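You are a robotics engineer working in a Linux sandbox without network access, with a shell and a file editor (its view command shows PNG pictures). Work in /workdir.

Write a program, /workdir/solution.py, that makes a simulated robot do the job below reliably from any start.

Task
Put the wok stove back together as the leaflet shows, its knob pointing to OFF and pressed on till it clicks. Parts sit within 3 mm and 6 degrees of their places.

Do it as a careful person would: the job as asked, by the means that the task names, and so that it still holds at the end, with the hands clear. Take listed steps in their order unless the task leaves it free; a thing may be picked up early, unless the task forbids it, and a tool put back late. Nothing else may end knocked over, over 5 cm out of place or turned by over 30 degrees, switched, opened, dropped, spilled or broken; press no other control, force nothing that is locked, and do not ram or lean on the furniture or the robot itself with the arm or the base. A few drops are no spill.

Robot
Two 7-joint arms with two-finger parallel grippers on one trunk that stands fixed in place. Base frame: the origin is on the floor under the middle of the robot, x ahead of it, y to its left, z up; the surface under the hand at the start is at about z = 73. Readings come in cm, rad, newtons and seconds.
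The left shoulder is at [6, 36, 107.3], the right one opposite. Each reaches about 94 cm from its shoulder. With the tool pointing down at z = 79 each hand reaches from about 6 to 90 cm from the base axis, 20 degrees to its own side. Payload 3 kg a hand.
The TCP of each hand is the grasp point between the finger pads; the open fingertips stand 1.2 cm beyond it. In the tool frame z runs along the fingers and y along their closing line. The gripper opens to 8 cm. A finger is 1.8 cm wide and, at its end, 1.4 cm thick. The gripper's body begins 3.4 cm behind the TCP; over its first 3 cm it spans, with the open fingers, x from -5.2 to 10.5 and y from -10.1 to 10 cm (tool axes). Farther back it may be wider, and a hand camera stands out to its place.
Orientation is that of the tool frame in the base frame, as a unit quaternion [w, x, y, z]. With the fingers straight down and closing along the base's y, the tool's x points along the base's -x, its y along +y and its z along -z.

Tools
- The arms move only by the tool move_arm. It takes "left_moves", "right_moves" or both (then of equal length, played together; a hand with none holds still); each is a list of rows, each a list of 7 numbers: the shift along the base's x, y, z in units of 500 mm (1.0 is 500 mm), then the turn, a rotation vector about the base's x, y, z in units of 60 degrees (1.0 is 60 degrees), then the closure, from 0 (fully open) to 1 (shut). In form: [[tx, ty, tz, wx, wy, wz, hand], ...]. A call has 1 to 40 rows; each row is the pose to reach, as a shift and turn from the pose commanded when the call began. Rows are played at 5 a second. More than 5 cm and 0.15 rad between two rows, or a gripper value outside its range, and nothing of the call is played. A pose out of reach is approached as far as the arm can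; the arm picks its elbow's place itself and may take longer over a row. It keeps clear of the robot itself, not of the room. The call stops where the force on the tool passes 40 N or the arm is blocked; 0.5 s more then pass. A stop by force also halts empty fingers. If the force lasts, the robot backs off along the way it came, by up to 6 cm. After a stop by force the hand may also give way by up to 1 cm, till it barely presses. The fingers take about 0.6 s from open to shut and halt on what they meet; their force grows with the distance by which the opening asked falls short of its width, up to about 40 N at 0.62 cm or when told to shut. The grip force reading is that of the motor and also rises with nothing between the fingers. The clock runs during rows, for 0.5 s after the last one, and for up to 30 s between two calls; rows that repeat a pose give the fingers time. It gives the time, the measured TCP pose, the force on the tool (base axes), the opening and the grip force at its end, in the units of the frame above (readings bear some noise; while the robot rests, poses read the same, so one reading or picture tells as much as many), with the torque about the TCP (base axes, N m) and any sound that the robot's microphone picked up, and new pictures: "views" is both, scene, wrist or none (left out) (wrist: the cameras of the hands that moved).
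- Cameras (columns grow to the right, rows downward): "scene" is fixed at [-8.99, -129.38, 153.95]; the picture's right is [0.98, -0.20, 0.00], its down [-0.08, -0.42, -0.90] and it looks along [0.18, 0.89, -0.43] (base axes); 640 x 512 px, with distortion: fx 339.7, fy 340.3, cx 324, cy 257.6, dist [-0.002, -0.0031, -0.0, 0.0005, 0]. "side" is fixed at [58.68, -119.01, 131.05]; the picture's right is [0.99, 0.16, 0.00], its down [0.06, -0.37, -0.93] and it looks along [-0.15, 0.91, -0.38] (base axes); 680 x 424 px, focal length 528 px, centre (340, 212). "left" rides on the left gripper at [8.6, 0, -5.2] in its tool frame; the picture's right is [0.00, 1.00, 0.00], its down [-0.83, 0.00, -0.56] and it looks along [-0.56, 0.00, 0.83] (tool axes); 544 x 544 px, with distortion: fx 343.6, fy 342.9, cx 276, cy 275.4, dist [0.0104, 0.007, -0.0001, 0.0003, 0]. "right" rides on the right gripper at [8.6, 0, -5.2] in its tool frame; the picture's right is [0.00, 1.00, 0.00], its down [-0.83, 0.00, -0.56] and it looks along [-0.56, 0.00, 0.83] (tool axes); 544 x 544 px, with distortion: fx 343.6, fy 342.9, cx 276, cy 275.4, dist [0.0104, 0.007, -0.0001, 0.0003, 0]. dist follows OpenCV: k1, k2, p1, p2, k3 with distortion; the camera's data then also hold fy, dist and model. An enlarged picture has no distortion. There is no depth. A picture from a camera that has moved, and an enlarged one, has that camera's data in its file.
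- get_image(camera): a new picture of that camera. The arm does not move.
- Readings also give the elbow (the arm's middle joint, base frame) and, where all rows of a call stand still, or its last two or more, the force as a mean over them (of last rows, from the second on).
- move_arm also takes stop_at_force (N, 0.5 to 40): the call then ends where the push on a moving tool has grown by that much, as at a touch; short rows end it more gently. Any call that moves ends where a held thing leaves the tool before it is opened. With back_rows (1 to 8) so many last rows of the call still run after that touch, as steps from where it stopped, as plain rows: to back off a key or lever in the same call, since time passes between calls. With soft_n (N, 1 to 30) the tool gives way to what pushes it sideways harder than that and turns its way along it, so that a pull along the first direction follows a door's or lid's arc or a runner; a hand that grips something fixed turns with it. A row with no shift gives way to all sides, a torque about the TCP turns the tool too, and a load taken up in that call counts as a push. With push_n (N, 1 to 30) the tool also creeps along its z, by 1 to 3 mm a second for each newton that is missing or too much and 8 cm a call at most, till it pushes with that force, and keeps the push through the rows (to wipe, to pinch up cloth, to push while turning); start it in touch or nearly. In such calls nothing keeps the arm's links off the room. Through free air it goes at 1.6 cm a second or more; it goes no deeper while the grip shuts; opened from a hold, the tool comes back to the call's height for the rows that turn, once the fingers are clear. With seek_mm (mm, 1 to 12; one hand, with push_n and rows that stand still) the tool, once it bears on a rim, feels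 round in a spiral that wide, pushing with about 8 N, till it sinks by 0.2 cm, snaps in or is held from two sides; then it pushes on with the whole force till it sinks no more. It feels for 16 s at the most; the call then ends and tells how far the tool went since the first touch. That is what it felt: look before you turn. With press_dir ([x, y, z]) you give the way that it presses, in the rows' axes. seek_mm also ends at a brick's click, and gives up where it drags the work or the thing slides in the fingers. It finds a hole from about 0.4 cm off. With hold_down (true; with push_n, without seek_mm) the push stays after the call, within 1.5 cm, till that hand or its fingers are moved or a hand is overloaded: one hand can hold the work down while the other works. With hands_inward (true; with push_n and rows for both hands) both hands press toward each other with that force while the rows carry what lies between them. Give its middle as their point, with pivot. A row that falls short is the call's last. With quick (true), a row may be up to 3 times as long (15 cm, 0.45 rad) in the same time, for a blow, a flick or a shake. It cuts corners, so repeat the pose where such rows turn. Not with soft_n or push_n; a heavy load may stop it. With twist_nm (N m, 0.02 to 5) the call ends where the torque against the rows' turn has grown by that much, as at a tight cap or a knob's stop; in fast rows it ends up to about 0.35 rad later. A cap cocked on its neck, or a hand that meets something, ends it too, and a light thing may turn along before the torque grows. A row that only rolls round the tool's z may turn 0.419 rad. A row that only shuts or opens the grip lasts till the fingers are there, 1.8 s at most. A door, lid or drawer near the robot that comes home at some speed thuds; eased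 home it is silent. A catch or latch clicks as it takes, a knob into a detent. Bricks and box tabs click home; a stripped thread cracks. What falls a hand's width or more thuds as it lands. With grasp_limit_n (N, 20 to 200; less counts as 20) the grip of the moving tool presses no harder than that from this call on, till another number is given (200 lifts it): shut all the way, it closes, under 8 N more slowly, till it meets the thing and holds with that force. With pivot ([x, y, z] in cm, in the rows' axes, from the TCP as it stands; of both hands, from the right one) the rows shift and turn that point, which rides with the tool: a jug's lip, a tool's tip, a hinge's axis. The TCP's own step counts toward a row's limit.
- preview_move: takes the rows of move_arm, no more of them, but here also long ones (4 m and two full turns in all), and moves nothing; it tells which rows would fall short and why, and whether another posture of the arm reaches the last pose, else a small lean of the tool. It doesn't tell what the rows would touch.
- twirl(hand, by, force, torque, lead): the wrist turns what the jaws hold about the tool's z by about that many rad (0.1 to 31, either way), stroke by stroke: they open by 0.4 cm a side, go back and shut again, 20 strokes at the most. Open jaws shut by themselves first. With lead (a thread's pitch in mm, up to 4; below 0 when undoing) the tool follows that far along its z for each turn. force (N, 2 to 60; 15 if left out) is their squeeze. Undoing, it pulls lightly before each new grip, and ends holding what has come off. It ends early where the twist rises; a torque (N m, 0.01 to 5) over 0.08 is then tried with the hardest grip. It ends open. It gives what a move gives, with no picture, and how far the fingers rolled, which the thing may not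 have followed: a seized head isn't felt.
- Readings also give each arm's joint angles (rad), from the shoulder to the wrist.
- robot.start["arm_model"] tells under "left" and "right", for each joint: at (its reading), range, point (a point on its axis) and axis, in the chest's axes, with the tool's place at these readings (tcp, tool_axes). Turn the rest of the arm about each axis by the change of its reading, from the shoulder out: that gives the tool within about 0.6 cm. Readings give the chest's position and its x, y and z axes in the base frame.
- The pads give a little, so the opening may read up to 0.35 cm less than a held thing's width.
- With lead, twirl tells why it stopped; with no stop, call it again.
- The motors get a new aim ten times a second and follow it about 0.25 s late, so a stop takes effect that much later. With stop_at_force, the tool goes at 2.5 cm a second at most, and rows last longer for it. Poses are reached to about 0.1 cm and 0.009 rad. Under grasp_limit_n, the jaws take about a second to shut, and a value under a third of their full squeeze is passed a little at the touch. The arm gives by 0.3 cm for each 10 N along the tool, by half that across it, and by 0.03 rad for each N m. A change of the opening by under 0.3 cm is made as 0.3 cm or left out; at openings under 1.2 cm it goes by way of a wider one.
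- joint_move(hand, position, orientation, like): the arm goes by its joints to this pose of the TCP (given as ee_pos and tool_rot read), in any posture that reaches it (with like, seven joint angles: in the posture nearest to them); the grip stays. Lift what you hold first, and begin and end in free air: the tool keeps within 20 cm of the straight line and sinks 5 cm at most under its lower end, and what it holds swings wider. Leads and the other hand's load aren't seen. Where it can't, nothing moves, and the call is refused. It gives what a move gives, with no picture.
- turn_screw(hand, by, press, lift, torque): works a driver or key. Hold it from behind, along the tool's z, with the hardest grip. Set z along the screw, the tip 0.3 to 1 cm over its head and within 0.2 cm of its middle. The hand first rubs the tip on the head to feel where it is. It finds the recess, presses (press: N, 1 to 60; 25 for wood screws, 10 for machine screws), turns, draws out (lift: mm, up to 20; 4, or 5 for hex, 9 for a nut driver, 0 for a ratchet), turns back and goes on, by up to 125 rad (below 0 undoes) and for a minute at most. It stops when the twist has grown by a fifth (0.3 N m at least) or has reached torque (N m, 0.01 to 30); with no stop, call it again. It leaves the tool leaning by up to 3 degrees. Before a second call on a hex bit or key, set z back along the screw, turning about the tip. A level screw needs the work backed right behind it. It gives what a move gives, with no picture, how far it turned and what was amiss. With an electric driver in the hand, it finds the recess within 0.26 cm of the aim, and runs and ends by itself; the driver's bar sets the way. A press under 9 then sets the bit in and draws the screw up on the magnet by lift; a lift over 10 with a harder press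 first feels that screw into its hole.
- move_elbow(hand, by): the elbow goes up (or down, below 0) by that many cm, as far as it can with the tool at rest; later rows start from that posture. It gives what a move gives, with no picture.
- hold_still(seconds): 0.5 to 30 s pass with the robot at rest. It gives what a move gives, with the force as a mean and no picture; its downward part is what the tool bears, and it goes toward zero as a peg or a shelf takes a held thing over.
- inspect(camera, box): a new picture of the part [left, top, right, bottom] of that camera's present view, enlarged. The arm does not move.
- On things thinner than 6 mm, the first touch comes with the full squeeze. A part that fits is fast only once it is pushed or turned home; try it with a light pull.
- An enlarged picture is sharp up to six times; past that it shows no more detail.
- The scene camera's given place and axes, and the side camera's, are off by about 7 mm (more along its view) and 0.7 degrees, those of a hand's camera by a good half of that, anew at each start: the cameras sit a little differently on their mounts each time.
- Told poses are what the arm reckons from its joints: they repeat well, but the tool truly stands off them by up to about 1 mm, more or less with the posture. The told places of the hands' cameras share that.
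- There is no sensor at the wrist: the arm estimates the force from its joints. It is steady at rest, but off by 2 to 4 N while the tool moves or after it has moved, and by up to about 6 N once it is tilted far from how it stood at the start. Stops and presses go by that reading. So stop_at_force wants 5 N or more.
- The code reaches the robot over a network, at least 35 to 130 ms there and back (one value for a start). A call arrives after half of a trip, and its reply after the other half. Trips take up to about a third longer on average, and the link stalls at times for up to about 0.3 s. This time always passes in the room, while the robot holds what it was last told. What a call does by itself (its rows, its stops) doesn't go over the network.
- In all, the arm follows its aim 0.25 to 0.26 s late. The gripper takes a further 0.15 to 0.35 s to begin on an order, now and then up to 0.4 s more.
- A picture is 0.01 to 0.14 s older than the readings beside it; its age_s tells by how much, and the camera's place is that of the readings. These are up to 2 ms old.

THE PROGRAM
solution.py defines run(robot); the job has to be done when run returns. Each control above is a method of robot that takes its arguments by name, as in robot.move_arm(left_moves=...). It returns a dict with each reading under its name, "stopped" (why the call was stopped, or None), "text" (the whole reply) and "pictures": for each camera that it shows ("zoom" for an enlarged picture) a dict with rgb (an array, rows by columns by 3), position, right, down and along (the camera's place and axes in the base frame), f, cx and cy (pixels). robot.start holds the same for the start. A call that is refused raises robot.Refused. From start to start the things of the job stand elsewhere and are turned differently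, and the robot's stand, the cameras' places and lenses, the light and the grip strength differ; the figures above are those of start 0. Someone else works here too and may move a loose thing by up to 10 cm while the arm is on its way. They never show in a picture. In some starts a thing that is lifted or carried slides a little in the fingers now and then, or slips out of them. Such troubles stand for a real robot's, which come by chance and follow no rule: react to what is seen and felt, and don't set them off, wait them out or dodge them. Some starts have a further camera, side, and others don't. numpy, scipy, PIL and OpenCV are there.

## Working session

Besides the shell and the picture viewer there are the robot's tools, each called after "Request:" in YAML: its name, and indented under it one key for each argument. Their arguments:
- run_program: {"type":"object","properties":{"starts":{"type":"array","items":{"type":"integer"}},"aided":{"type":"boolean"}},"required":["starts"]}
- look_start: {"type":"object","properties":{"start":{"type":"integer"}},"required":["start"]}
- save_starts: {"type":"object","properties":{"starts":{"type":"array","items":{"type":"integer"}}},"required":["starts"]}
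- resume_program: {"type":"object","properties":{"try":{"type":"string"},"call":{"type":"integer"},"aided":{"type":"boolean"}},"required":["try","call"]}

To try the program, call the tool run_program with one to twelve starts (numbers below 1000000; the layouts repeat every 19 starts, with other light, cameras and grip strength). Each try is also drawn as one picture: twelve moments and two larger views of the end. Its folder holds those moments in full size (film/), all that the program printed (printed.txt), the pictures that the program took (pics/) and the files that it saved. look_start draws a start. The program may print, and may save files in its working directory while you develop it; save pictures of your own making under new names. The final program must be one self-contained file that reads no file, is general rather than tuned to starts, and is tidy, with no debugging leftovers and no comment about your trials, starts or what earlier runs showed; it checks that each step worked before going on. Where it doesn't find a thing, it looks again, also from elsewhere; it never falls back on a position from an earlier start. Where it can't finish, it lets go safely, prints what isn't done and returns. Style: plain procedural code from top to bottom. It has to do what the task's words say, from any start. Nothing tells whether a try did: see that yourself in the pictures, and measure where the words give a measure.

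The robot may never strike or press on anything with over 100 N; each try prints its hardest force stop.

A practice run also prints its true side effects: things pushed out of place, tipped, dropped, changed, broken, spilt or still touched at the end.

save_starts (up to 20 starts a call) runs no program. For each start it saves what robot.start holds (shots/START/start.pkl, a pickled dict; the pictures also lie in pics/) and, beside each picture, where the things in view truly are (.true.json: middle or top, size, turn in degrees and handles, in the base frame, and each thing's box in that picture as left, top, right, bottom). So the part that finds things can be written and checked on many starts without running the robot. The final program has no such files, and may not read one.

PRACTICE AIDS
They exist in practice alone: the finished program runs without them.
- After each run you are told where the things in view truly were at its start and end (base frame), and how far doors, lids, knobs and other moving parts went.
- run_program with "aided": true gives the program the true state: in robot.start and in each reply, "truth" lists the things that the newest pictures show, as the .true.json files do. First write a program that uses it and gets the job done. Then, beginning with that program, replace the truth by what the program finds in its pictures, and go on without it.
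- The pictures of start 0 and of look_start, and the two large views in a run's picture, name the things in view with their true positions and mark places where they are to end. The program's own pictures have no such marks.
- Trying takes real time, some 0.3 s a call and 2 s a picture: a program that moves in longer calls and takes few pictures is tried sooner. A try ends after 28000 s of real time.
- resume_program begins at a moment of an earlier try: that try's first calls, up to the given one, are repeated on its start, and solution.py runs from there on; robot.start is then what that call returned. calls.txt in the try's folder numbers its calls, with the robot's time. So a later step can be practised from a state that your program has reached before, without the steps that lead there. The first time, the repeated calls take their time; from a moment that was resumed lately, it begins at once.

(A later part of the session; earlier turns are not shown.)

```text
[395 536s]   measure wok support [0.76] OK [61.67  4.76 81.08] t0.8 h137.3 moved [ 0.02 -0.11 -0.  ] 0.2deg
[395 536s] SEATED wok support [-0.08  0.07 -0.  ] t0.2 h-0.1
[395 536s] plan gas knob right cost 1.7 yaw 132 lean 0 [-0.  -0.   1.9] reach 26.4 (1.0s)
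[400 548s]   measure gas knob [0.95] OK [ 58.95 -32.82  74.25] t0.5 h-137.8 moved [-0.06  0.03  0.13] 0.9deg
[400 548s] plan gas knob right cost 0.9 yaw 132 lean 0 [-0.   0.   1.9] reach 26.3 (0.4s)
[403 551s]   measure gas knob [0.89] OK [ 58.96 -32.8   74.24] t0.6 h-137.5 moved [ 0.01  0.02 -0.01] 0.1deg
[407 559s] PICKED gas knob 3.74
[411 566s]   measure gas knob [0.81] OK [56.2  -2.49 83.65] t0.6 h93.4 moved [0.03 0.1  0.04] 1.1deg
[412 566s]   stove 0.52 [69.21 -1.91 81.13] t0.8 h-0.5 moved [0.04 0.12 0.  ]
[415 568s]   measure gas knob [0.81] OK [56.25 -1.82 83.62] t0.8 h90.1 moved [-0.01 -0.01 -0.03] 0.1deg
[416 568s]   stove 0.54 [69.2  -1.94 81.13] t0.8 h-0.5 moved [-0.   -0.02 -0.  ]
[426 580s] SOUND heard snap
[427 581s] press [-0.03 -0.11  0.03][-7.9 -9.4 19.8] [-0.03 -0.14 -0.06][ -7.9 -10.9  22.7] [-0.03 -0.15 -0.06][-2.3 -3.5  1.6] 5
[427 581s] lower short -0.06 off [-0.15  0.02 -0.06] yaw -1 reach 19.4
[432 588s]   measure gas knob [0.86] OK [56.13 -1.96 81.28] t0.4 h88.3 moved [-0.04  0.02  0.04] 0.9deg
[432 588s] SEATED gas knob [-0.13  0.07 -0.03] t1.0 h-1.3
[434 593s] cpu 41

start 51: the program ran to its end; ended at 544 s after 375 calls; force stops 1, the hardest at 40 N; side effects: none; picture: runs/023_start51/film.png
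truly, at the start (base frame, cm): drip pan middle [88.1, 38.6, 75.0], turned 3.0 degrees; burner base middle [82.8, -12.5, 76.5], turned -90.0 degrees; flame ring middle [82.8, -25.5, 74.9], turned -90.0 degrees; ring cap middle [68.8, -32.5, 74.8], turned -12.0 degrees; burner crown middle [73.6, -13.5, 75.5], turned 17.0 degrees; centre cap middle [53.7, 7.1, 74.0], turned -59.0 degrees; wok support middle [63.6, 44.0, 78.8], turned 0.0 degrees; wok support middle [63.6, 38.5, 78.8], turned 0.0 degrees; wok support middle [63.6, 33.0, 78.8], turned 0.0 degrees; wok support middle [63.6, 27.5, 78.8], turned 0.0 degrees; gas knob middle [63.2, -22.0, 75.4], turned 68.0 degrees; wok stove middle [72.9, 8.0, 78.6], turned -90.0 degrees; blue draining board middle [72.3, 8.0, 74.5], turned -90.0 degrees
truly, at the end (base frame, cm): drip pan middle [74.1, 8.0, 82.0], turned -22.0 degrees; burner base middle [74.1, 8.0, 83.6], turned -89.0 degrees; flame ring middle [74.0, 8.0, 84.3], turned -105.0 degrees; ring cap middle [74.1, 8.1, 85.0], turned 92.0 degrees; burner crown middle [74.0, 8.0, 85.5], turned -42.0 degrees; centre cap middle [74.1, 8.0, 86.9], turned -58.0 degrees; wok support middle [80.4, 1.7, 85.8], turned -45.0 degrees; wok support middle [67.7, 14.4, 85.8], turned 136.0 degrees; wok support middle [80.4, 14.4, 85.8], turned 45.0 degrees; wok support middle [67.7, 1.6, 85.8], turned -135.0 degrees; gas knob middle [61.1, 8.0, 82.5], turned -90.0 degrees; green tray middle [47.3, -68.5, 74.5], turned -90.0 degrees
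[-1.1, -3.1, 0.6]}
[306 441s] lower short -0.16 off [-0.32  0.12 -0.15] yaw -135 reach 9.9
[311 447s]   measure wok support [0.85] OK [66.94  0.84 81.22] t0.0 h-135.0 moved [-0.05 -0.07 -0.  ] 0.0deg
[311 447s] SEATED wok support [0.08 0.02 0.  ] t0.0 h-0.1
[311 447s] plan wok support left cost 2.3 yaw -180 lean 0 [-0. -0.  7.] reach 21.5 (0.1s)
[314 452s]   measure wok support [0.89] OK [64.9  38.57 74.22] t0.0 h0.1 moved [ 0.05 -0.07 -0.  ] 0.0deg
[314 452s] plan wok support left cost 2.0 yaw -180 lean 0 [0. 0. 7.] reach 21.4 (0.0s)
[317 455s]   measure wok support [0.83] OK [64.81 38.63 74.22] t0.0 h-0.1 moved [-0.08  0.06  0.  ] 0.0deg
[321 462s] PICKED wok support 1.0
[325 469s]   measure wok support [0.77] OK [67.12 15.42 84.06] t0.3 h134.5 moved [0.13 0.07 0.02] 0.3deg
[326 469s]   stove 0.67 [74.18  8.1  81.22] t0.0 h0.0 moved [-0.02 -0.04  0.  ]
[332 478s] lower short -0.01 off [-0.    0.01 -0.01] yaw -45 reach 16.5
[337 484s]   measure wok support [0.84] OK [66.99 15.35 81.23] t0.0 h135.5 moved [0.02 0.04 0.  ] 0.0deg
[337 484s] SEATED wok support [ 0.02 -0.05 -0.  ] t0.0 h0.5
[337 484s] plan gas knob right cost 1.5 yaw -22 lean 0 [ 0.  -0.   1.9] reach 20.7 (0.7s)
[341 493s]   measure gas knob [0.95] OK [ 63.25 -22.03  74.19] t0.4 h-112.0 moved [-0.05  0.05  0.08] 0.1deg
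[341 493s] plan gas knob right cost 1.3 yaw -22 lean 0 [ 0.  -0.   1.9] reach 20.8 (0.6s)
[344 497s]   measure gas knob [0.9] OK [ 63.24 -22.08  74.2 ] t0.5 h-112.3 moved [-0.01 -0.06  0.01] 0.1deg
[348 504s] PICKED gas knob 3.72
[352 513s]   measure gas knob [0.83] OK [61.05  8.12 83.66] t0.9 h90.5 moved [-0.07  0.09  0.04] 0.9deg
[353 513s]   stove 0.83 [74.16  7.88 81.22] t0.0 h-0.2 moved [-0.02 -0.22 -0.  ]
[359 521s] STOP stopped in row 8 (right hand): the force on the tool changed by as much as was asked; the commanded pose now lies on the row's line, as far along as the tool got {'right': [0.2, -1.0, 2.5]}
[360 523s] STOP stopped in row 5 (right hand): it sank and bears again, or is held from two sides; the commanded pose is now the measured one {'right': [1.5, -0.1, 5.5]}
[366 529s] SOUND heard snap
[367 530s] press [-0.05  0.05  0.02][-5.4 -2.7 23.4] [-0.1   0.03 -0.08][-8.3 -2.3 25.8] [-0.09  0.04 -0.08][-1.1  1.   4.3] 7
[367 530s] lower short -0.08 off [ 0.04  0.08 -0.08] yaw 179 reach 9.9
[372 536s]   measure gas knob [0.85] OK [61.13  7.97 81.26] t0.6 h89.6 moved [-0.05  0.01  0.05] 0.5deg
[372 536s] SEATED gas knob [ 0.03  0.03 -0.06] t0.6 h-0.2
[375 544s] cpu 41

start 52: the program ran to its end; ended at 574 s after 365 calls; force stops 0; side effects: none; picture: runs/023_start52/film.png
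truly, at the start (base frame, cm): drip pan middle [76.8, 33.9, 75.0], turned -122.0 degrees; burner base middle [77.8, -22.5, 76.5], turned -90.0 degrees; flame ring middle [77.8, -35.5, 74.9], turned -90.0 degrees; ring cap middle [63.8, -35.5, 74.9], turned -90.0 degrees; burner crown middle [66.3, -22.5, 75.5], turned -90.0 degrees; centre cap middle [49.0, -6.6, 74.0], turned -88.0 degrees; wok support middle [58.6, 34.0, 78.8], turned 0.0 degrees; wok support middle [58.6, 28.5, 78.8], turned 0.0 degrees; wok support middle [58.6, 23.0, 78.8], turned 0.0 degrees; wok support middle [58.6, 17.5, 78.8], turned 0.0 degrees; gas knob middle [46.6, -28.6, 74.2], turned 144.0 degrees; wok stove middle [67.9, -2.0, 78.6], turned -90.0 degrees; blue draining board middle [67.3, -2.0, 74.5], turned -90.0 degrees; stove leaflet middle [94.3, -32.0, 86.3], turned -90.0 degrees
truly, at the end (base frame, cm): drip pan middle [69.1, -2.1, 82.0], turned -127.0 degrees; burner base middle [69.1, -2.0, 83.6], turned -89.0 degrees; flame ring middle [69.1, -1.9, 84.3], turned -89.0 degrees; ring cap middle [69.0, -1.9, 85.0], turned -90.0 degrees; burner crown middle [69.1, -2.0, 85.5], turned -90.0 degrees; centre cap middle [69.1, -2.0, 86.9], turned -87.0 degrees; wok support middle [75.5, -8.3, 85.8], turned -45.0 degrees; wok support middle [62.7, -8.3, 85.8], turned -135.0 degrees; wok support middle [62.7, 4.3, 85.8], turned 134.0 degrees; wok support middle [75.5, 4.3, 85.8], turned 45.0 degrees; gas knob middle [56.1, -2.0, 82.5], turned -90.0 degrees
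t left cost 0.9 yaw -0 lean 0 [-0.  0.  7.] reach 26.2 (0.0s)
[284 440s]   measure wok support [0.91] OK [59.63 28.55 74.22] t0.0 h-0.2 moved [ 0.   -0.02 -0.  ] 0.0deg
[288 447s] PICKED wok support 1.0
[292 455s]   measure wok support [0.78] OK [61.56 -9.21 83.98] t0.9 h-135.6 moved [-0.16 -0.01 -0.03] 0.8deg
[293 455s]   stove 0.83 [68.99 -1.96 81.22] t0.0 h0.1 moved [ 0.09 -0.05 -0.  ]
[299 464s] lower short -0.03 off [-0.08 -0.03 -0.03] yaw -135 reach 8.7
[304 471s]   measure wok support [0.89] OK [61.74 -9.2  81.22] t0.0 h-135.0 moved [-0.05 -0.01 -0.  ] 0.0deg
[304 471s] SEATED wok support [ 0.04 -0.03 -0.  ] t0.0 h-0.1
[304 471s] plan wok support left cost 1.5 yaw -180 lean 0 [ 0. -0.  7.] reach 25.2 (0.1s)
[307 476s]   measure wok support [0.89] OK [59.66 22.99 74.22] t0.0 h-0.2 moved [ 0.05 -0.05 -0.  ] 0.0deg
[307 476s] plan wok support left cost 1.2 yaw -180 lean 0 [ 0. -0.  7.] reach 25.2 (0.1s)
[310 479s]   measure wok support [0.86] OK [59.63 23.01 74.22] t0.0 h-0.2 moved [-0.03  0.02 -0.  ] 0.0deg
[314 487s] PICKED wok support 1.0
[318 494s]   measure wok support [0.82] OK [61.65  5.3  84.04] t0.0 h135.8 moved [-0.18  0.13  0.  ] 0.1deg
[319 494s]   stove 0.65 [68.98 -1.97 81.22] t0.0 h-0.1 moved [-0.01 -0.01  0.  ]
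[325 504s] lower short 0.01 off [-0.02  0.03  0.01] yaw -46 reach 16.8
[330 510s]   measure wok support [0.78] OK [61.76  5.22 81.22] t0.0 h134.2 moved [-0.02 -0.04 -0.  ] 0.0deg
[330 510s] SEATED wok support [-0.01  0.04 -0.  ] t0.0 h-0.8
[330 510s] plan gas knob right cost 4.3 yaw 43 lean 10 [ 0.   -0.    2.54] reach 34.9 (3.8s)
[334 523s]   measure gas knob [0.93] OK [ 46.6  -28.51  73.01] t0.3 h-36.6 moved [0.01 0.02 0.02] 0.4deg
[334 523s] plan gas knob right cost 4.0 yaw 43 lean 10 [0.   0.   2.54] reach 35.0 (3.2s)
[337 530s]   measure gas knob [0.9] OK [ 46.61 -28.48  73.02] t0.5 h-36.6 moved [0.01 0.02 0.02] 0.1deg
[341 537s] PICKED gas knob 3.65
[345 544s]   measure gas knob [0.92] OK [55.94 -2.01 83.61] t0.6 h90.0 moved [-0.03 -0.06 -0.01] 0.4deg
[346 544s]   stove 0.77 [69.03 -2.01 81.22] t0.0 h-0.1 moved [ 0.05 -0.04 -0.  ]
[356 558s] SOUND heard snap
[357 559s] press [0.   0.05 0.03][-3.7 -4.9 17.8] [-0.03  0.01 -0.08][-4.4 -2.9 22. ] [-0.02  0.01 -0.07][1.  0.8 1.4] 5
[357 559s] lower short -0.07 off [ 0.02  0.02 -0.07] yaw 170 reach 22.5
[362 565s]   measure gas knob [0.95] OK [55.99 -1.94 81.27] t0.5 h90.1 moved [-0.02  0.05  0.04] 0.5deg
[362 565s] SEATED gas knob [ 0.04  0.04 -0.05] t0.5 h0.2
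[365 574s] cpu 46

start 53: the program ran to its end; ended at 555 s after 358 calls; force stops 0; side effects: none; picture: runs/023_start53/film.png
truly, at the start (base frame, cm): drip pan middle [85.2, 23.5, 74.9], turned -159.0 degrees; burner base middle [77.8, -22.5, 76.5], turned -90.0 degrees; flame ring middle [76.3, -37.4, 74.9], turned 150.0 degrees; ring cap middle [60.2, -43.2, 74.6], turned -26.0 degrees; burner crown middle [68.1, -20.7, 75.5], turned -179.0 degrees; centre cap middle [48.8, 6.8, 74.0], turned 43.0 degrees; wok support middle [58.6, 34.0, 78.8], turned 0.0 degrees; wok support middle [58.6, 28.5, 78.8], turned 0.0 degrees; wok support middle [58.6, 23.0, 78.8], turned 0.0 degrees; wok support middle [58.6, 17.5, 78.8], turned 0.0 degrees; gas knob middle [54.3, -26.6, 75.4], turned -81.0 degrees; wok stove middle [67.9, -2.0, 78.6], turned -90.0 degrees; blue draining board middle [67.3, -2.0, 74.5], turned -90.0 degrees; stove leaflet middle [94.3, -32.0, 86.3], turned -90.0 degrees
truly, at the end (base frame, cm): drip pan middle [69.2, -2.0, 82.0], turned -158.0 degrees; burner base middle [69.1, -2.0, 83.6], turned -90.0 degrees; flame ring middle [69.0, -2.0, 84.3], turned 150.0 degrees; ring cap middle [69.1, -2.0, 85.0], turned -26.0 degrees; burner crown middle [69.1, -1.9, 85.5], turned -179.0 degrees; centre cap middle [69.1, -2.0, 86.9], turned 42.0 degrees; wok support middle [75.5, -8.3, 85.8], turned -45.0 degrees; wok support middle [75.5, 4.3, 85.8], turned 45.0 degrees; wok support middle [62.8, 4.4, 85.8], turned 135.0 degrees; wok support middle [62.8, -8.3, 85.8], turned -135.0 degrees; gas knob middle [56.1, -2.0, 82.5], turned -91.0 degrees
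deg
[278 433s] plan wok support left cost 0.9 yaw -0 lean 0 [-0.  0.  7.] reach 23.4 (0.0s)
[281 437s]   measure wok support [0.89] OK [59.87 17.59 74.23] t0.0 h-0.3 moved [-0.02  0.01 -0.  ] 0.0deg
[285 444s] PICKED wok support 1.0
[289 451s]   measure wok support [0.73] OK [62.05 -9.08 84.03] t0.8 h-135.7 moved [0.16 0.03 0.02] 0.8deg
[290 451s]   stove 0.83 [69.28 -1.99 81.23] t0.1 h-0.1 moved [ 0.16 -0.09  0.  ]
[293 458s] lower short 0.04 off [0.02 0.   0.04] yaw -135 reach 8.8
[298 464s]   measure wok support [0.91] OK [62.12 -9.19 81.22] t0.1 h-135.2 moved [ 0.06 -0.01  0.  ] 0.0deg
[298 464s] SEATED wok support [-0.04  0.05 -0.  ] t0.0 h-0.1
[298 464s] plan wok support left cost 1.5 yaw -180 lean 0 [0. 0. 7.] reach 24.9 (0.1s)
[301 469s]   measure wok support [0.9] OK [59.93 22.99 74.23] t0.0 h-0.4 moved [ 0. -0. -0.] 0.0deg
[301 469s] plan wok support left cost 1.2 yaw -180 lean 0 [0. 0. 7.] reach 24.9 (0.1s)
[304 473s]   measure wok support [0.86] OK [59.93 22.99 74.23] t0.0 h-0.4 moved [ 0.   -0.01 -0.  ] 0.0deg
[308 480s] PICKED wok support 1.0
[312 488s]   measure wok support [0.79] OK [62.34  5.14 84.04] t0.4 h134.5 moved [ 0.25 -0.08  0.04] 0.4deg
[313 488s]   stove 0.71 [69.22 -1.99 81.24] t0.1 h-0.3 moved [-0.07 -0.01  0.  ]
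[319 497s] lower short 0.09 off [ 0.01 -0.03  0.09] yaw -45 reach 17.2
[324 504s]   measure wok support [0.64, 0.64] OK [62.07  5.31 81.22] t0.1 h134.7 moved [0.03 0.06 0.  ] 0.0deg
[324 504s] SEATED wok support [ 0.02 -0.07 -0.  ] t0.0 h-0.0
[324 504s] plan gas knob right cost 0.1 yaw 9 lean 0 [-0.  -0.   1.9] reach 29.8 (0.4s)
[328 513s]   measure gas knob [0.95] OK [ 54.4  -26.63  74.26] t0.4 h99.2 moved [0.01 0.01 0.01] 1.6deg
[328 513s] plan gas knob right cost 0.1 yaw 9 lean 0 [0.  0.  1.9] reach 30.2 (0.3s)
[331 516s]   measure gas knob [0.9] OK [ 54.41 -26.62  74.27] t0.6 h99.3 moved [0.   0.01 0.01] 0.2deg
[335 524s] PICKED gas knob 3.74
[338 528s]   measure gas knob [0.79] OK [56.33 -2.08 83.66] t1.0 h90.0 moved [ 0.06 -0.08  0.06] 1.1deg
[339 528s]   stove 0.69 [69.24 -1.91 81.24] t0.1 h0.3 moved [0.02 0.08 0.  ]
[350 542s] SOUND heard snap
[351 543s] press [0.04 0.01 0.1 ][-5.1 -2.5 22.4] [-0.   -0.03  0.02][-5.8 -2.5 24.6] [ 0.01 -0.03  0.02][-1.5  1.7  0.7] 6
[351 543s] lower short 0.02 off [-0.03 -0.01  0.02] yaw -0 reach 20.1
[356 549s]   measure gas knob [0.87] OK [56.16 -2.03 81.33] t0.3 h89.9 moved [-0.09 -0.01  0.01] 0.3deg
[356 549s] SEATED gas knob [-0.06  0.08  0.02] t0.2 h-0.4
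[358 555s] cpu 43

start 54: the program ran to its end; ended at 558 s after 376 calls; force stops 0; side effects: none; picture: runs/023_start54/film.png
truly, at the start (base frame, cm): drip pan middle [81.2, 24.0, 75.0], turned 47.0 degrees; burner base middle [77.8, -22.5, 76.5], turned -90.0 degrees; flame ring middle [77.0, -40.8, 74.9], turned 79.0 degrees; ring cap middle [61.3, -43.3, 74.6], turned 21.0 degrees; burner crown middle [66.3, -22.5, 75.5], turned -90.0 degrees; centre cap middle [49.2, -25.0, 74.4], turned 91.0 degrees; wok support middle [58.6, 34.0, 78.8], turned 0.0 degrees; wok support middle [58.6, 28.5, 78.8], turned 0.0 degrees; wok support middle [58.6, 23.0, 78.8], turned 0.0 degrees; wok support middle [58.6, 17.5, 78.8], turned 0.0 degrees; gas knob middle [57.0, -31.0, 75.4], turned 60.0 degrees; wok stove middle [67.9, -2.0, 78.6], turned -90.0 degrees; blue draining board middle [67.3, -2.0, 74.5], turned -90.0 degrees
truly, at the end (base frame, cm): drip pan middle [69.1, -2.1, 82.0], turned 49.0 degrees; burner base middle [69.1, -2.1, 83.6], turned -91.0 degrees; flame ring middle [69.1, -2.0, 84.3], turned 79.0 degrees; ring cap middle [69.1, -1.9, 85.0], turned 40.0 degrees; burner crown middle [69.1, -2.1, 85.5], turned -90.0 degrees; centre cap middle [69.2, -2.0, 86.9], turned 92.0 degrees; wok support middle [75.5, -8.3, 85.8], turned -45.0 degrees; wok support middle [62.8, -8.4, 85.8], turned -135.0 degrees; wok support middle [62.7, 4.3, 85.8], turned 134.0 degrees; wok support middle [75.5, 4.3, 85.8], turned 45.0 degrees; gas knob middle [56.1, -2.0, 82.5], turned -91.0 degrees
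8, 0.2]}
[309 451s] lower short 0.01 off [-0.01  0.05  0.01] yaw -135 reach 8.8
[314 457s]   measure wok support [0.87] OK [62.   -9.32 81.25] t0.0 h-134.8 moved [ 0.06 -0.03 -0.  ] 0.0deg
[314 457s] SEATED wok support [-0.02  0.06 -0.  ] t0.0 h-0.3
[314 457s] plan wok support left cost 1.5 yaw -180 lean 0 [ 0. -0.  7.] reach 25.0 (0.0s)
[317 462s]   measure wok support [0.86] OK [59.87 22.92 74.26] t0.0 h0.3 moved [ 0.02  0.04 -0.  ] 0.0deg
[317 462s] plan wok support left cost 1.2 yaw -180 lean 0 [0. 0. 7.] reach 25.0 (0.1s)
[320 466s]   measure wok support [0.78] OK [59.85 22.93 74.26] t0.0 h-0.3 moved [-0.02  0.01 -0.  ] 0.0deg
[324 472s] PICKED wok support 0.99
[328 479s]   measure wok support [0.78] OK [61.99  4.99 83.99] t1.2 h136.9 moved [ 0.12 -0.07 -0.06] 1.3deg
[329 479s]   stove 0.62 [69.21 -2.13 81.26] t0.0 h0.3 moved [ 0.12 -0.11  0.  ]
[335 488s] lower short -0.05 off [ 0.02  0.01 -0.05] yaw -46 reach 17.4
[340 495s]   measure wok support [0.76] OK [62.    5.01 81.25] t0.0 h134.5 moved [ 0.03 -0.04  0.  ] 0.0deg
[340 495s] SEATED wok support [-0.05  0.01 -0.  ] t0.0 h-0.8
[340 495s] plan gas knob right cost 1.6 yaw -30 lean 0 [ 0.  -0.   1.9] reach 28.2 (0.8s)
[344 504s]   measure gas knob [0.96] OK [ 57.01 -30.96  74.23] t0.5 h-120.1 moved [-0.01  0.01  0.03] 0.3deg
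[344 504s] plan gas knob right cost 1.4 yaw -30 lean 0 [0.  0.  1.9] reach 28.3 (0.6s)
[347 508s]   measure gas knob [0.92] OK [ 57.01 -30.97  74.26] t0.5 h-119.8 moved [ 0.   -0.01  0.02] 0.1deg
[351 515s] PICKED gas knob 3.73
[355 525s]   measure gas knob [0.86] OK [56.19 -2.24 83.56] t0.2 h85.9 moved [-0.02 -0.09 -0.06] 0.1deg
[356 525s]   stove 0.82 [69.1  -2.09 81.26] t0.0 h-0.3 moved [-0.12  0.04 -0.  ]
[362 532s] STOP stopped in row 7 (right hand): the force on the tool changed by as much as was asked; the commanded pose now lies on the row's line, as far along as the tool got {'right': [-1.1, -1.4, 1.9]}
[363 539s] STOP stopped in row 5 (right hand): it sank and bears again, or is held from two sides; the commanded pose is now the measured one {'right': [0.0, -1.0, 3.4]}
[367 543s] SOUND heard snap
[368 544s] press [-0.02  0.04  0.03][-3.6 -2.7 17.3] [-0.07  0.03 -0.08][-6.5 -5.1 23.7] [-0.06  0.03 -0.07][-2.9 -1.   5.4] 5
[368 544s] lower short -0.07 off [ 0.03  0.05 -0.07] yaw 184 reach 20.1
[373 550s]   measure gas knob [0.84] OK [56.05 -2.01 81.29] t0.5 h89.4 moved [-0.   -0.03  0.01] 0.8deg
[373 550s] SEATED gas knob [ 0.01  0.05 -0.06] t0.5 h-0.3
[376 558s] cpu 39

start 55: the program ran to its end; ended at 476 s after 323 calls; force stops 0; side effects: st arm1 is still touched; picture: runs/023_start55/film.png
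truly, at the start (base frame, cm): drip pan middle [78.0, 34.6, 75.0], turned -22.0 degrees; burner base middle [77.8, -17.5, 76.5], turned -90.0 degrees; flame ring middle [77.8, -30.5, 74.9], turned -90.0 degrees; ring cap middle [63.8, -30.5, 74.9], turned -90.0 degrees; burner crown middle [67.8, -14.9, 75.5], turned 151.0 degrees; centre cap middle [53.8, -18.7, 75.0], turned -47.0 degrees; wok support middle [58.6, 39.0, 78.8], turned 0.0 degrees; wok support middle [58.6, 33.5, 78.8], turned 0.0 degrees; wok support middle [58.6, 28.0, 78.8], turned 0.0 degrees; wok support middle [58.6, 22.5, 78.8], turned 0.0 degrees; gas knob middle [54.0, -33.6, 75.4], turned 27.0 degrees; wok stove middle [67.9, 3.0, 78.6], turned -90.0 degrees; blue draining board middle [67.3, 3.0, 74.5], turned -90.0 degrees; stove leaflet middle [94.3, -27.0, 86.3], turned -90.0 degrees
truly, at the end (base frame, cm): drip pan middle [69.2, 3.0, 82.0], turned -32.0 degrees; burner base middle [69.1, 3.0, 83.6], turned -90.0 degrees; flame ring middle [69.0, 3.0, 84.3], turned -90.0 degrees; ring cap middle [69.0, 3.0, 85.0], turned -90.0 degrees; burner crown middle [69.1, 3.0, 85.5], turned 135.0 degrees; centre cap middle [69.1, 3.0, 86.9], turned -48.0 degrees; wok support middle [75.5, 9.4, 85.8], turned 45.0 degrees; wok support middle [38.7, 42.0, 104.5], turned 0.0 degrees; wok support middle [75.5, -3.3, 85.8], turned -45.0 degrees; wok support middle [58.6, 22.5, 78.8], turned 0.0 degrees; gas knob middle [54.0, -33.6, 75.4], turned 27.0 degrees
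    0.06] yaw -46 reach 2.6
[267 401s]   measure wok support [0.84] OK [76.33 -4.04 81.23] t0.1 h-45.6 moved [ 0.    0.03 -0.  ] 0.0deg
[267 401s] SEATED wok support [-0.02  0.02 -0.  ] t0.0 h-0.1
[267 401s] plan wok support left cost 0.6 yaw -0 lean 0 [-0.  0.  7.] reach 26.4 (0.0s)
[270 406s]   measure wok support [0.89] OK [59.78 39.14 74.23] t0.0 h-0.6 moved [-0.14  0.04 -0.  ] 0.0deg
[270 406s] plan wok support left cost 0.3 yaw -1 lean 0 [-0.  0.  7.] reach 26.5 (0.0s)
[273 410s]   measure wok support [0.89] OK [59.83 39.12 74.23] t0.0 h-0.6 moved [ 0.06 -0.02  0.  ] 0.0deg
[277 417s] PICKED wok support 1.0
[280 422s]   measure wok support [0.72, 0.75] OK [76.5  10.45 84.08] t0.5 h43.7 moved [0.01 0.09 0.01] 0.3deg
[281 422s]   stove 0.85 [68.94  3.16 81.23] t0.1 h-0.7 moved [-0.23 -0.04  0.  ]
[283 427s] lower short -0.01 off [ 0.04 -0.07 -0.01] yaw 45 reach 5.8
[288 433s]   measure wok support [0.79] OK [76.27 10.26 81.26] t0.1 h44.5 moved [ 0.03 -0.02 -0.  ] 0.0deg
[288 433s] SEATED wok support [ 0.   -0.04 -0.  ] t0.0 h0.2
[288 433s] plan wok support left cost 1.2 yaw -1 lean 0 [0. 0. 7.] reach 26.5 (0.0s)
[291 438s]   measure wok support [0.91] OK [59.8  33.61 74.23] t0.0 h-0.6 moved [-0.06  0.03 -0.  ] 0.0deg
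[291 438s] plan wok support left cost 0.9 yaw -1 lean 0 [0. 0. 7.] reach 26.5 (0.0s)
[294 441s]   measure wok support [0.9] OK [59.8  33.63 74.23] t0.0 h-0.6 moved [0.   0.01 0.  ] 0.0deg
[298 448s] PICKED wok support 1.0
[302 456s]   measure wok support [0.66, 0.62] OK [60.76 -4.25 83.31] t6.5 h-136.8 moved [-0.9  -0.29 -0.77] 6.7deg
[303 456s]   stove 0.74 [69.2   2.93 81.23] t0.1 h-0.6 moved [ 0.26 -0.23  0.  ]
[306 458s]   measure wok support [0.68, 0.7] OK [61.79 -4.33 84.24] t8.7 h-135.2 moved [-0.13 -0.16  0.18] 8.8deg
[307 458s]   stove 0.73 [69.18  2.94 81.23] t0.1 h-0.4 moved [-0.02  0.01  0.  ]
[310 462s]   measure wok support [0.65, 0.72] OK [62.24 -5.65 83.45] t9.4 h-134.3 moved [ 0.28 -1.38 -0.55] 9.3deg
[311 462s]   stove 0.61 [69.19  2.98 81.23] t0.1 h-0.4 moved [0.01 0.04 0.  ]
[314 465s]   measure wok support [0.61, 0.78] OK [62.77 -2.27 84.33] t11.0 h-137.2 moved [0.81 1.93 0.28] 10.8deg
[315 465s]   stove 0.80 [69.19  2.96 81.23] t0.1 h-0.5 moved [-0.   -0.02  0.  ]
[318 468s]   measure wok support [0.82] OK [61.94 -4.18 84.05] t0.3 h-135.7 moved [0.04 0.02 0.02] 0.2deg
[319 468s]   stove 0.78 [69.21  2.92 81.23] t0.1 h-0.5 moved [ 0.02 -0.04  0.  ]
Not done: the wok support would not go into its seat
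[323 476s] cpu 39

start 56: the program ran to its end; ended at 556 s after 357 calls; force stops 0; side effects: none; picture: runs/023_start56/film.png
truly, at the start (base frame, cm): drip pan middle [77.6, 35.3, 75.0], turned -50.0 degrees; burner base middle [77.8, -22.5, 76.5], turned -90.0 degrees; flame ring middle [76.4, -42.7, 74.8], turned 175.0 degrees; ring cap middle [63.8, -35.5, 74.9], turned -90.0 degrees; burner crown middle [66.3, -22.5, 75.5], turned -90.0 degrees; centre cap middle [53.3, -21.8, 75.0], turned -11.0 degrees; wok support middle [58.6, 34.0, 78.8], turned 0.0 degrees; wok support middle [58.6, 28.5, 78.8], turned 0.0 degrees; wok support middle [58.6, 23.0, 78.8], turned 0.0 degrees; wok support middle [58.6, 17.5, 78.8], turned 0.0 degrees; gas knob middle [48.2, -32.0, 74.2], turned 165.0 degrees; wok stove middle [67.9, -2.0, 78.6], turned -90.0 degrees; blue draining board middle [67.3, -2.0, 74.5], turned -90.0 degrees
truly, at the end (base frame, cm): drip pan middle [69.1, -1.9, 82.0], turned -51.0 degrees; burner base middle [69.1, -2.0, 83.6], turned -90.0 degrees; flame ring middle [69.0, -1.9, 84.3], turned 176.0 degrees; ring cap middle [69.0, -1.9, 85.0], turned -89.0 degrees; burner crown middle [69.1, -2.0, 85.5], turned -90.0 degrees; centre cap middle [69.1, -2.0, 86.9], turned -11.0 degrees; wok support middle [75.5, -8.3, 85.8], turned -45.0 degrees; wok support middle [75.5, 4.3, 85.8], turned 45.0 degrees; wok support middle [62.7, 4.4, 85.8], turned 135.0 degrees; wok support middle [62.8, -8.3, 85.8], turned -135.0 degrees; gas knob middle [56.1, -2.0, 82.5], turned -91.0 degrees
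an wok support left cost 0.9 yaw 0 lean 0 [0. 0. 7.] reach 23.5 (0.0s)
[281 431s]   measure wok support [0.92] OK [59.8  17.4  74.24] t0.0 h0.2 moved [0.02 0.02 0.  ] 0.0deg
[285 438s] PICKED wok support 1.0
[289 445s]   measure wok support [0.83] OK [61.86 -9.52 84.04] t0.8 h-134.4 moved [-0.04 -0.2   0.01] 0.7deg
[290 445s]   stove 0.87 [69.09 -1.98 81.24] t0.1 h0.5 moved [-0.03  0.15  0.  ]
[292 451s] lower short 0.00 off [0.02 0.02 0.  ] yaw -135 reach 8.8
[297 457s]   measure wok support [0.82] OK [61.97 -9.23 81.26] t0.1 h-134.6 moved [0.02 0.03 0.  ] 0.0deg
[297 457s] SEATED wok support [-0.04 -0.    0.  ] t0.0 h-0.2
[297 457s] plan wok support left cost 1.5 yaw -180 lean 0 [ 0. -0.  7.] reach 25.0 (0.1s)
[300 462s]   measure wok support [0.92] OK [59.81 22.92 74.24] t0.0 h0.2 moved [ 0.03  0.04 -0.  ] 0.0deg
[300 462s] plan wok support left cost 1.2 yaw -180 lean 0 [0. 0. 7.] reach 25.0 (0.1s)
[303 466s]   measure wok support [0.93] OK [59.8  22.93 74.24] t0.0 h0.2 moved [-0.01  0.    0.  ] 0.0deg
[307 473s] PICKED wok support 1.0
[311 480s]   measure wok support [0.84] OK [61.83  5.04 84.07] t0.7 h135.8 moved [-0.03 -0.18 -0.01] 0.6deg
[312 480s]   stove 0.73 [69.12 -2.06 81.24] t0.1 h0.2 moved [ 0.02 -0.09  0.  ]
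[318 490s] lower short -0.02 off [ 0.01  0.03 -0.02] yaw -45 reach 16.6
[323 496s]   measure wok support [0.73] OK [61.79  5.15 81.24] t0.1 h135.2 moved [-0.08  0.02 -0.  ] 0.0deg
[323 496s] SEATED wok support [ 0.07  0.04 -0.  ] t0.0 h-0.0
[323 496s] plan gas knob right cost 5.7 yaw -15 lean 0 [ 0.  -0.   1.9] reach 36.3 (3.8s)
[327 509s]   measure gas knob [0.89] OK [ 48.14 -32.04  73.  ] t0.3 h-15.4 moved [-0.01  0.03  0.04] 0.5deg
[327 509s] plan gas knob right cost 5.6 yaw -15 lean 0 [0.  0.  1.9] reach 36.5 (3.7s)
[330 516s]   measure gas knob [0.87] OK [ 48.16 -32.06  73.02] t0.4 h-15.4 moved [ 0.02 -0.02  0.02] 0.1deg
[334 523s] PICKED gas knob 3.71
[337 529s]   measure gas knob [0.81] OK [56.08 -2.05 83.62] t0.2 h90.3 moved [-0.06  0.02  0.  ] 0.2deg
[338 529s]   stove 0.64 [69.12 -2.02 81.24] t0.1 h-0.2 moved [ 0.01  0.05 -0.  ]
[349 543s] SOUND heard snap
[350 544s] press [-0.01  0.02 -0.03][-7.2 -4.  20.9] [-0.07  0.02 -0.13][-6.6 -2.5 23.6] [-0.07  0.02 -0.12][-2.4  0.4  0. ] 6
[350 544s] lower short -0.12 off [ 0.03  0.07 -0.12] yaw 89 reach 20.0
[355 550s]   measure gas knob [0.81] OK [56.04 -1.99 81.24] t0.3 h89.4 moved [-0.11 -0.01 -0.01] 0.3deg
[355 550s] SEATED gas knob [-0.01  0.08 -0.12] t0.4 h-0.4
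[357 556s] cpu 42
```

```bash
cd /workdir
python3 dev/odd.py 023 | cut -c1-170; ls runs/023_start55 | grep '^d3'
```

```text
== 023_start42 layout 4 [168 262s] cpu 27
   [161 251s] survey (64, -1, 0, -15)
   [164 254s]   measure burner crown [0.82] OK [86.98 -3.88 73.09] t0.9 h0.2 moved [ 0.93 -0.19 -1.13] 0.9deg
   [166 256s] plan burner crown None
   Not done: there is no way to take hold of the burner crown
   !! no snap
== 023_start46 layout 8 [368 548s] cpu 37
   [120 193s] STOP row 4 (right hand): the held thing left the tool; the commanded pose is now the measured one {'right': [-0.8, -0.3, -0.2]}
   [120 193s] OPENING CHANGED 1.65 0.0 [ 77.44 -29.8   90.62] t179.8 h-179.9
   [121 196s] survey (64, -1, 0, -15)
   [350 523s]   stove 0.54 [69.06 -1.91 81.26] t0.1 h0.4 moved [-0.14  0.07 -0.  ]
== 023_start47 layout 9 [402 626s] cpu 44
   [18 40s] STOP row 12 (right hand): the force on the tool passed its limit at 40 N (the readings are from after the stop); the commanded pose is now the measured one {'
   [118 195s]   measure flame ring [0.1, 0.12] NO [ 75.41 -26.95  74.48] t27.1 h-1.8 moved [-0.59  0.41  0.29] 26.7deg
   [118 195s] PICK FAILED flame ring None
   [118 195s] survey (66, -22, 0, -15)
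   [182 294s] STOP row 4 (right hand): the held thing left the tool; the commanded pose is now the measured one {'right': [0.9, -1.2, -1.1]}
   [182 294s] OPENING CHANGED 3.93 0.0 [ 66.57 -10.49  89.61] t179.7 h-105.0
   [183 296s] survey (64, -1, 0, -15)
   [221 355s] STOP row 6 (right hand): the held thing left the tool; the commanded pose is now the measured one {'right': [1.3, -1.6, -0.8]}
   [221 355s] SOUND heard thud
   [221 355s] OPENING CHANGED 4.55 0.0 [57.34 -4.97 88.77] t179.7 h-150.3
   [222 357s] survey (64, -1, 0, -15)
   [262 413s] lower short -0.22 off [-0.05 -0.01 -0.22] yaw -89 reach 10.0
   [388 606s] STOP row 13 (right hand): force {'right': [2.0, -1.6, 2.1]}
== 023_start48 layout 10 [362 550s] cpu 40
   [225 337s] lower short -0.23 off [ 0.04  0.02 -0.23] yaw 75 reach 7.0
   [273 410s] STOP row 7 (left hand): force {'left': [-0.1, -0.5, 0.6]}
   [274 416s] STOP row 5 (left hand): it sank and bears again, or is held from two sides; the commanded pose is now the measured one {'left': [-0.8, -0.6, 0.6]}
== 023_start49 layout 11 [382 575s] cpu 50
   [143 226s]   measure ring cap [0.13, 0.18] NO [ 62.76 -26.48  74.12] t33.3 h-2.3 moved [ 1.19 -1.12 -0.08] 33.4deg
   [143 226s] PICK FAILED ring cap None
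   [143 226s] survey (66, -22, 0, -15)
   [347 519s] plan gas knob right cost 9.8 yaw 19 lean 40 [-0.   0.   2.7] reach 21.2 (6.6s)
   [365 552s] STOP row 8 (right hand): force {'right': [-1.2, -1.6, -1.6]}
== 023_start50 layout 12 [434 593s] cpu 41
   [67 107s]   measure drip pan [0.27, 0.67] OK [84.45 23.8  74.2 ] t0.7 h2.9 moved [ 0.55 -0.91  0.23] 0.4deg
   [70 113s]   measure drip pan [0.43, 0.7] OK [83.54 24.23 74.11] t0.3 h1.7 moved [-0.91  0.43 -0.09] 0.9deg
   [108 168s]   stove 0.55 [69.07 -1.96 81.13] t0.8 h-0.2 moved [ 0.28 -0.18  0.  ]
   [246 342s] STOP row 9 (right hand): force {'right': [0.0, 0.4, -0.4]}
   [252 350s]   stove 0.54 [69.08 -1.94 81.13] t0.8 h-0.2 moved [-0.04  0.05  0.  ]
   [273 372s] OPENING CHANGED 4.54 4.61 [69.05 -1.9  87.02] t179.3 h-163.8
   [274 373s] OPENING CHANGED 4.61 4.54 [69.06 -1.89 87.03] t179.3 h-163.9
   [274 373s] lower short -0.85 off [-0.    0.01 -0.84] yaw 16 reach 8.8
   [279 379s]   measure centre cap [0.86] OK [69.17 -1.85 86.16] t0.2 h1.1 moved [0.07 0.02 1.  ] 0.7deg
   [283 388s]   measure wok support [0.66, 0.81] OK [59.75 33.56 74.13] t0.0 h2.6 moved [ 0.88 -0.06  0.  ] 0.0deg
   [368 501s]   measure wok support [0.86] OK [59.8  23.17 74.13] t0.0 h2.4 moved [ 0.52  0.52 -0.  ] 0.0deg
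   [412 566s]   stove 0.52 [69.21 -1.91 81.13] t0.8 h-0.5 moved [0.04 0.12 0.  ]
   [416 568s]   stove 0.54 [69.2  -1.94 81.13] t0.8 h-0.5 moved [-0.   -0.02 -0.  ]
== 023_start51 layout 13 [375 544s] cpu 41
   [93 137s] STOP row 1 (left hand): the force on the tool passed its limit at 40 N (the readings are from after the stop); the commanded pose is now the measured one {'l
   [305 434s] STOP row 8 (left hand): force {'left': [-1.0, -2.4, 1.2]}
   [306 441s] STOP row 5 (left hand): it sank and bears again, or is held from two sides; the commanded pose is now the measured one {'left': [-1.1, -3.1, 0.6]}
   [306 441s] lower short -0.16 off [-0.32  0.12 -0.15] yaw -135 reach 9.9
   [359 521s] STOP row 8 (right hand): force {'right': [0.2, -1.0, 2.5]}
   [360 523s] STOP row 5 (right hand): it sank and bears again, or is held from two sides; the commanded pose is now the measured one {'right': [1.5, -0.1, 5.5]}
== 023_start52 layout 14 [365 574s] cpu 46
== 023_start53 layout 15 [358 555s] cpu 43
== 023_start54 layout 16 [376 558s] cpu 39
   [147 235s] OPENING CHANGED 2.37 2.3 [69.17  2.31 88.21] t179.8 h178.3
   [281 408s] STOP row 7 (left hand): force {'left': [-0.7, 0.7, 0.2]}
   [282 412s] STOP row 5 (left hand): it sank and bears again, or is held from two sides; the commanded pose is now the measured one {'left': [0.1, 0.6, 0.6]}
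   [308 448s] STOP row 8 (left hand): force {'left': [0.7, 0.6, -1.8]}
   [309 451s] STOP row 5 (left hand): it sank and bears again, or is held from two sides; the commanded pose is now the measured one {'left': [-0.1, 0.8, 0.2]}
   [362 532s] STOP row 7 (right hand): force {'right': [-1.1, -1.4, 1.9]}
   [363 539s] STOP row 5 (right hand): it sank and bears again, or is held from two sides; the commanded pose is now the measured one {'right': [0.0, -1.0, 3.4]}
== 023_start55 layout 17 [323 476s] cpu 39
   [72 119s] STOP row 5 (left hand): the held thing left the tool; the commanded pose is now the measured one {'left': [2.0, -0.3, -1.9]}
   [72 119s] OPENING CHANGED 0.4 0.0 [76.7  35.99 86.52] t179.8 h175.3
   [73 121s] survey (80, 12, -170, -35)
   [235 353s] OPENING CHANGED 4.55 4.61 [68.98  3.03 86.92] t179.1 h-104.1
   [236 354s] lower short -0.71 off [ 0.03 -0.   -0.71] yaw 76 reach 6.6
   [241 360s]   measure centre cap [0.54, 0.83] OK [69.11  3.15 86.13] t0.3 h0.2 moved [0.04 0.05 0.79] 0.4deg
   [302 456s]   measure wok support [0.66, 0.62] OK [60.76 -4.25 83.31] t6.5 h-136.8 moved [-0.9  -0.29 -0.77] 6.7deg
   [306 458s]   measure wok support [0.68, 0.7] OK [61.79 -4.33 84.24] t8.7 h-135.2 moved [-0.13 -0.16  0.18] 8.8deg
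   [310 462s]   measure wok support [0.65, 0.72] OK [62.24 -5.65 83.45] t9.4 h-134.3 moved [ 0.28 -1.38 -0.55] 9.3deg
   [314 465s]   measure wok support [0.61, 0.78] OK [62.77 -2.27 84.33] t11.0 h-137.2 moved [0.81 1.93 0.28] 10.8deg
   Not done: the wok support would not go into its seat
   !! no snap
== 023_start56 layout 18 [357 556s] cpu 42
d302_wok_support.jpg
d303_stove.jpg
d306_wok_support.jpg
d307_stove.jpg
d310_wok_support.jpg
d311_stove.jpg
d314_wok_support.jpg
d315_stove.jpg
d318_wok_support.jpg
d319_stove.jpg
```

```bash
cd /workdir; python3 dev/mont.py /tmp/a.png 3 500 0 runs/023_start55/d3{02,06,10,14,18}*support.jpg runs/023_start55/d319*.jpg; cat dev/mont.py
```

```text
import sys
from PIL import Image, ImageDraw
def mont(out,files,cols=3,size=544,rot=180):
    ims=[Image.open(f).convert('RGB').rotate(rot) for f in files]
    rows=(len(ims)+cols-1)//cols
    M=Image.new('RGB',(cols*size,rows*size))
    for k,im in enumerate(ims):
        s=size/max(im.size); im=im.resize((int(im.width*s),int(im.height*s)),Image.LANCZOS)
        ImageDraw.Draw(im).text((3,3),'/'.join(files[k].split('/')[-2:]),fill=(255,255,0))
        M.paste(im,((k%cols)*size,(k//cols)*size))
    M.save(out)
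if __name__=='__main__':
    mont(sys.argv[1],sys.argv[5:],int(sys.argv[2]),int(sys.argv[3]),int(sys.argv[4]))
```

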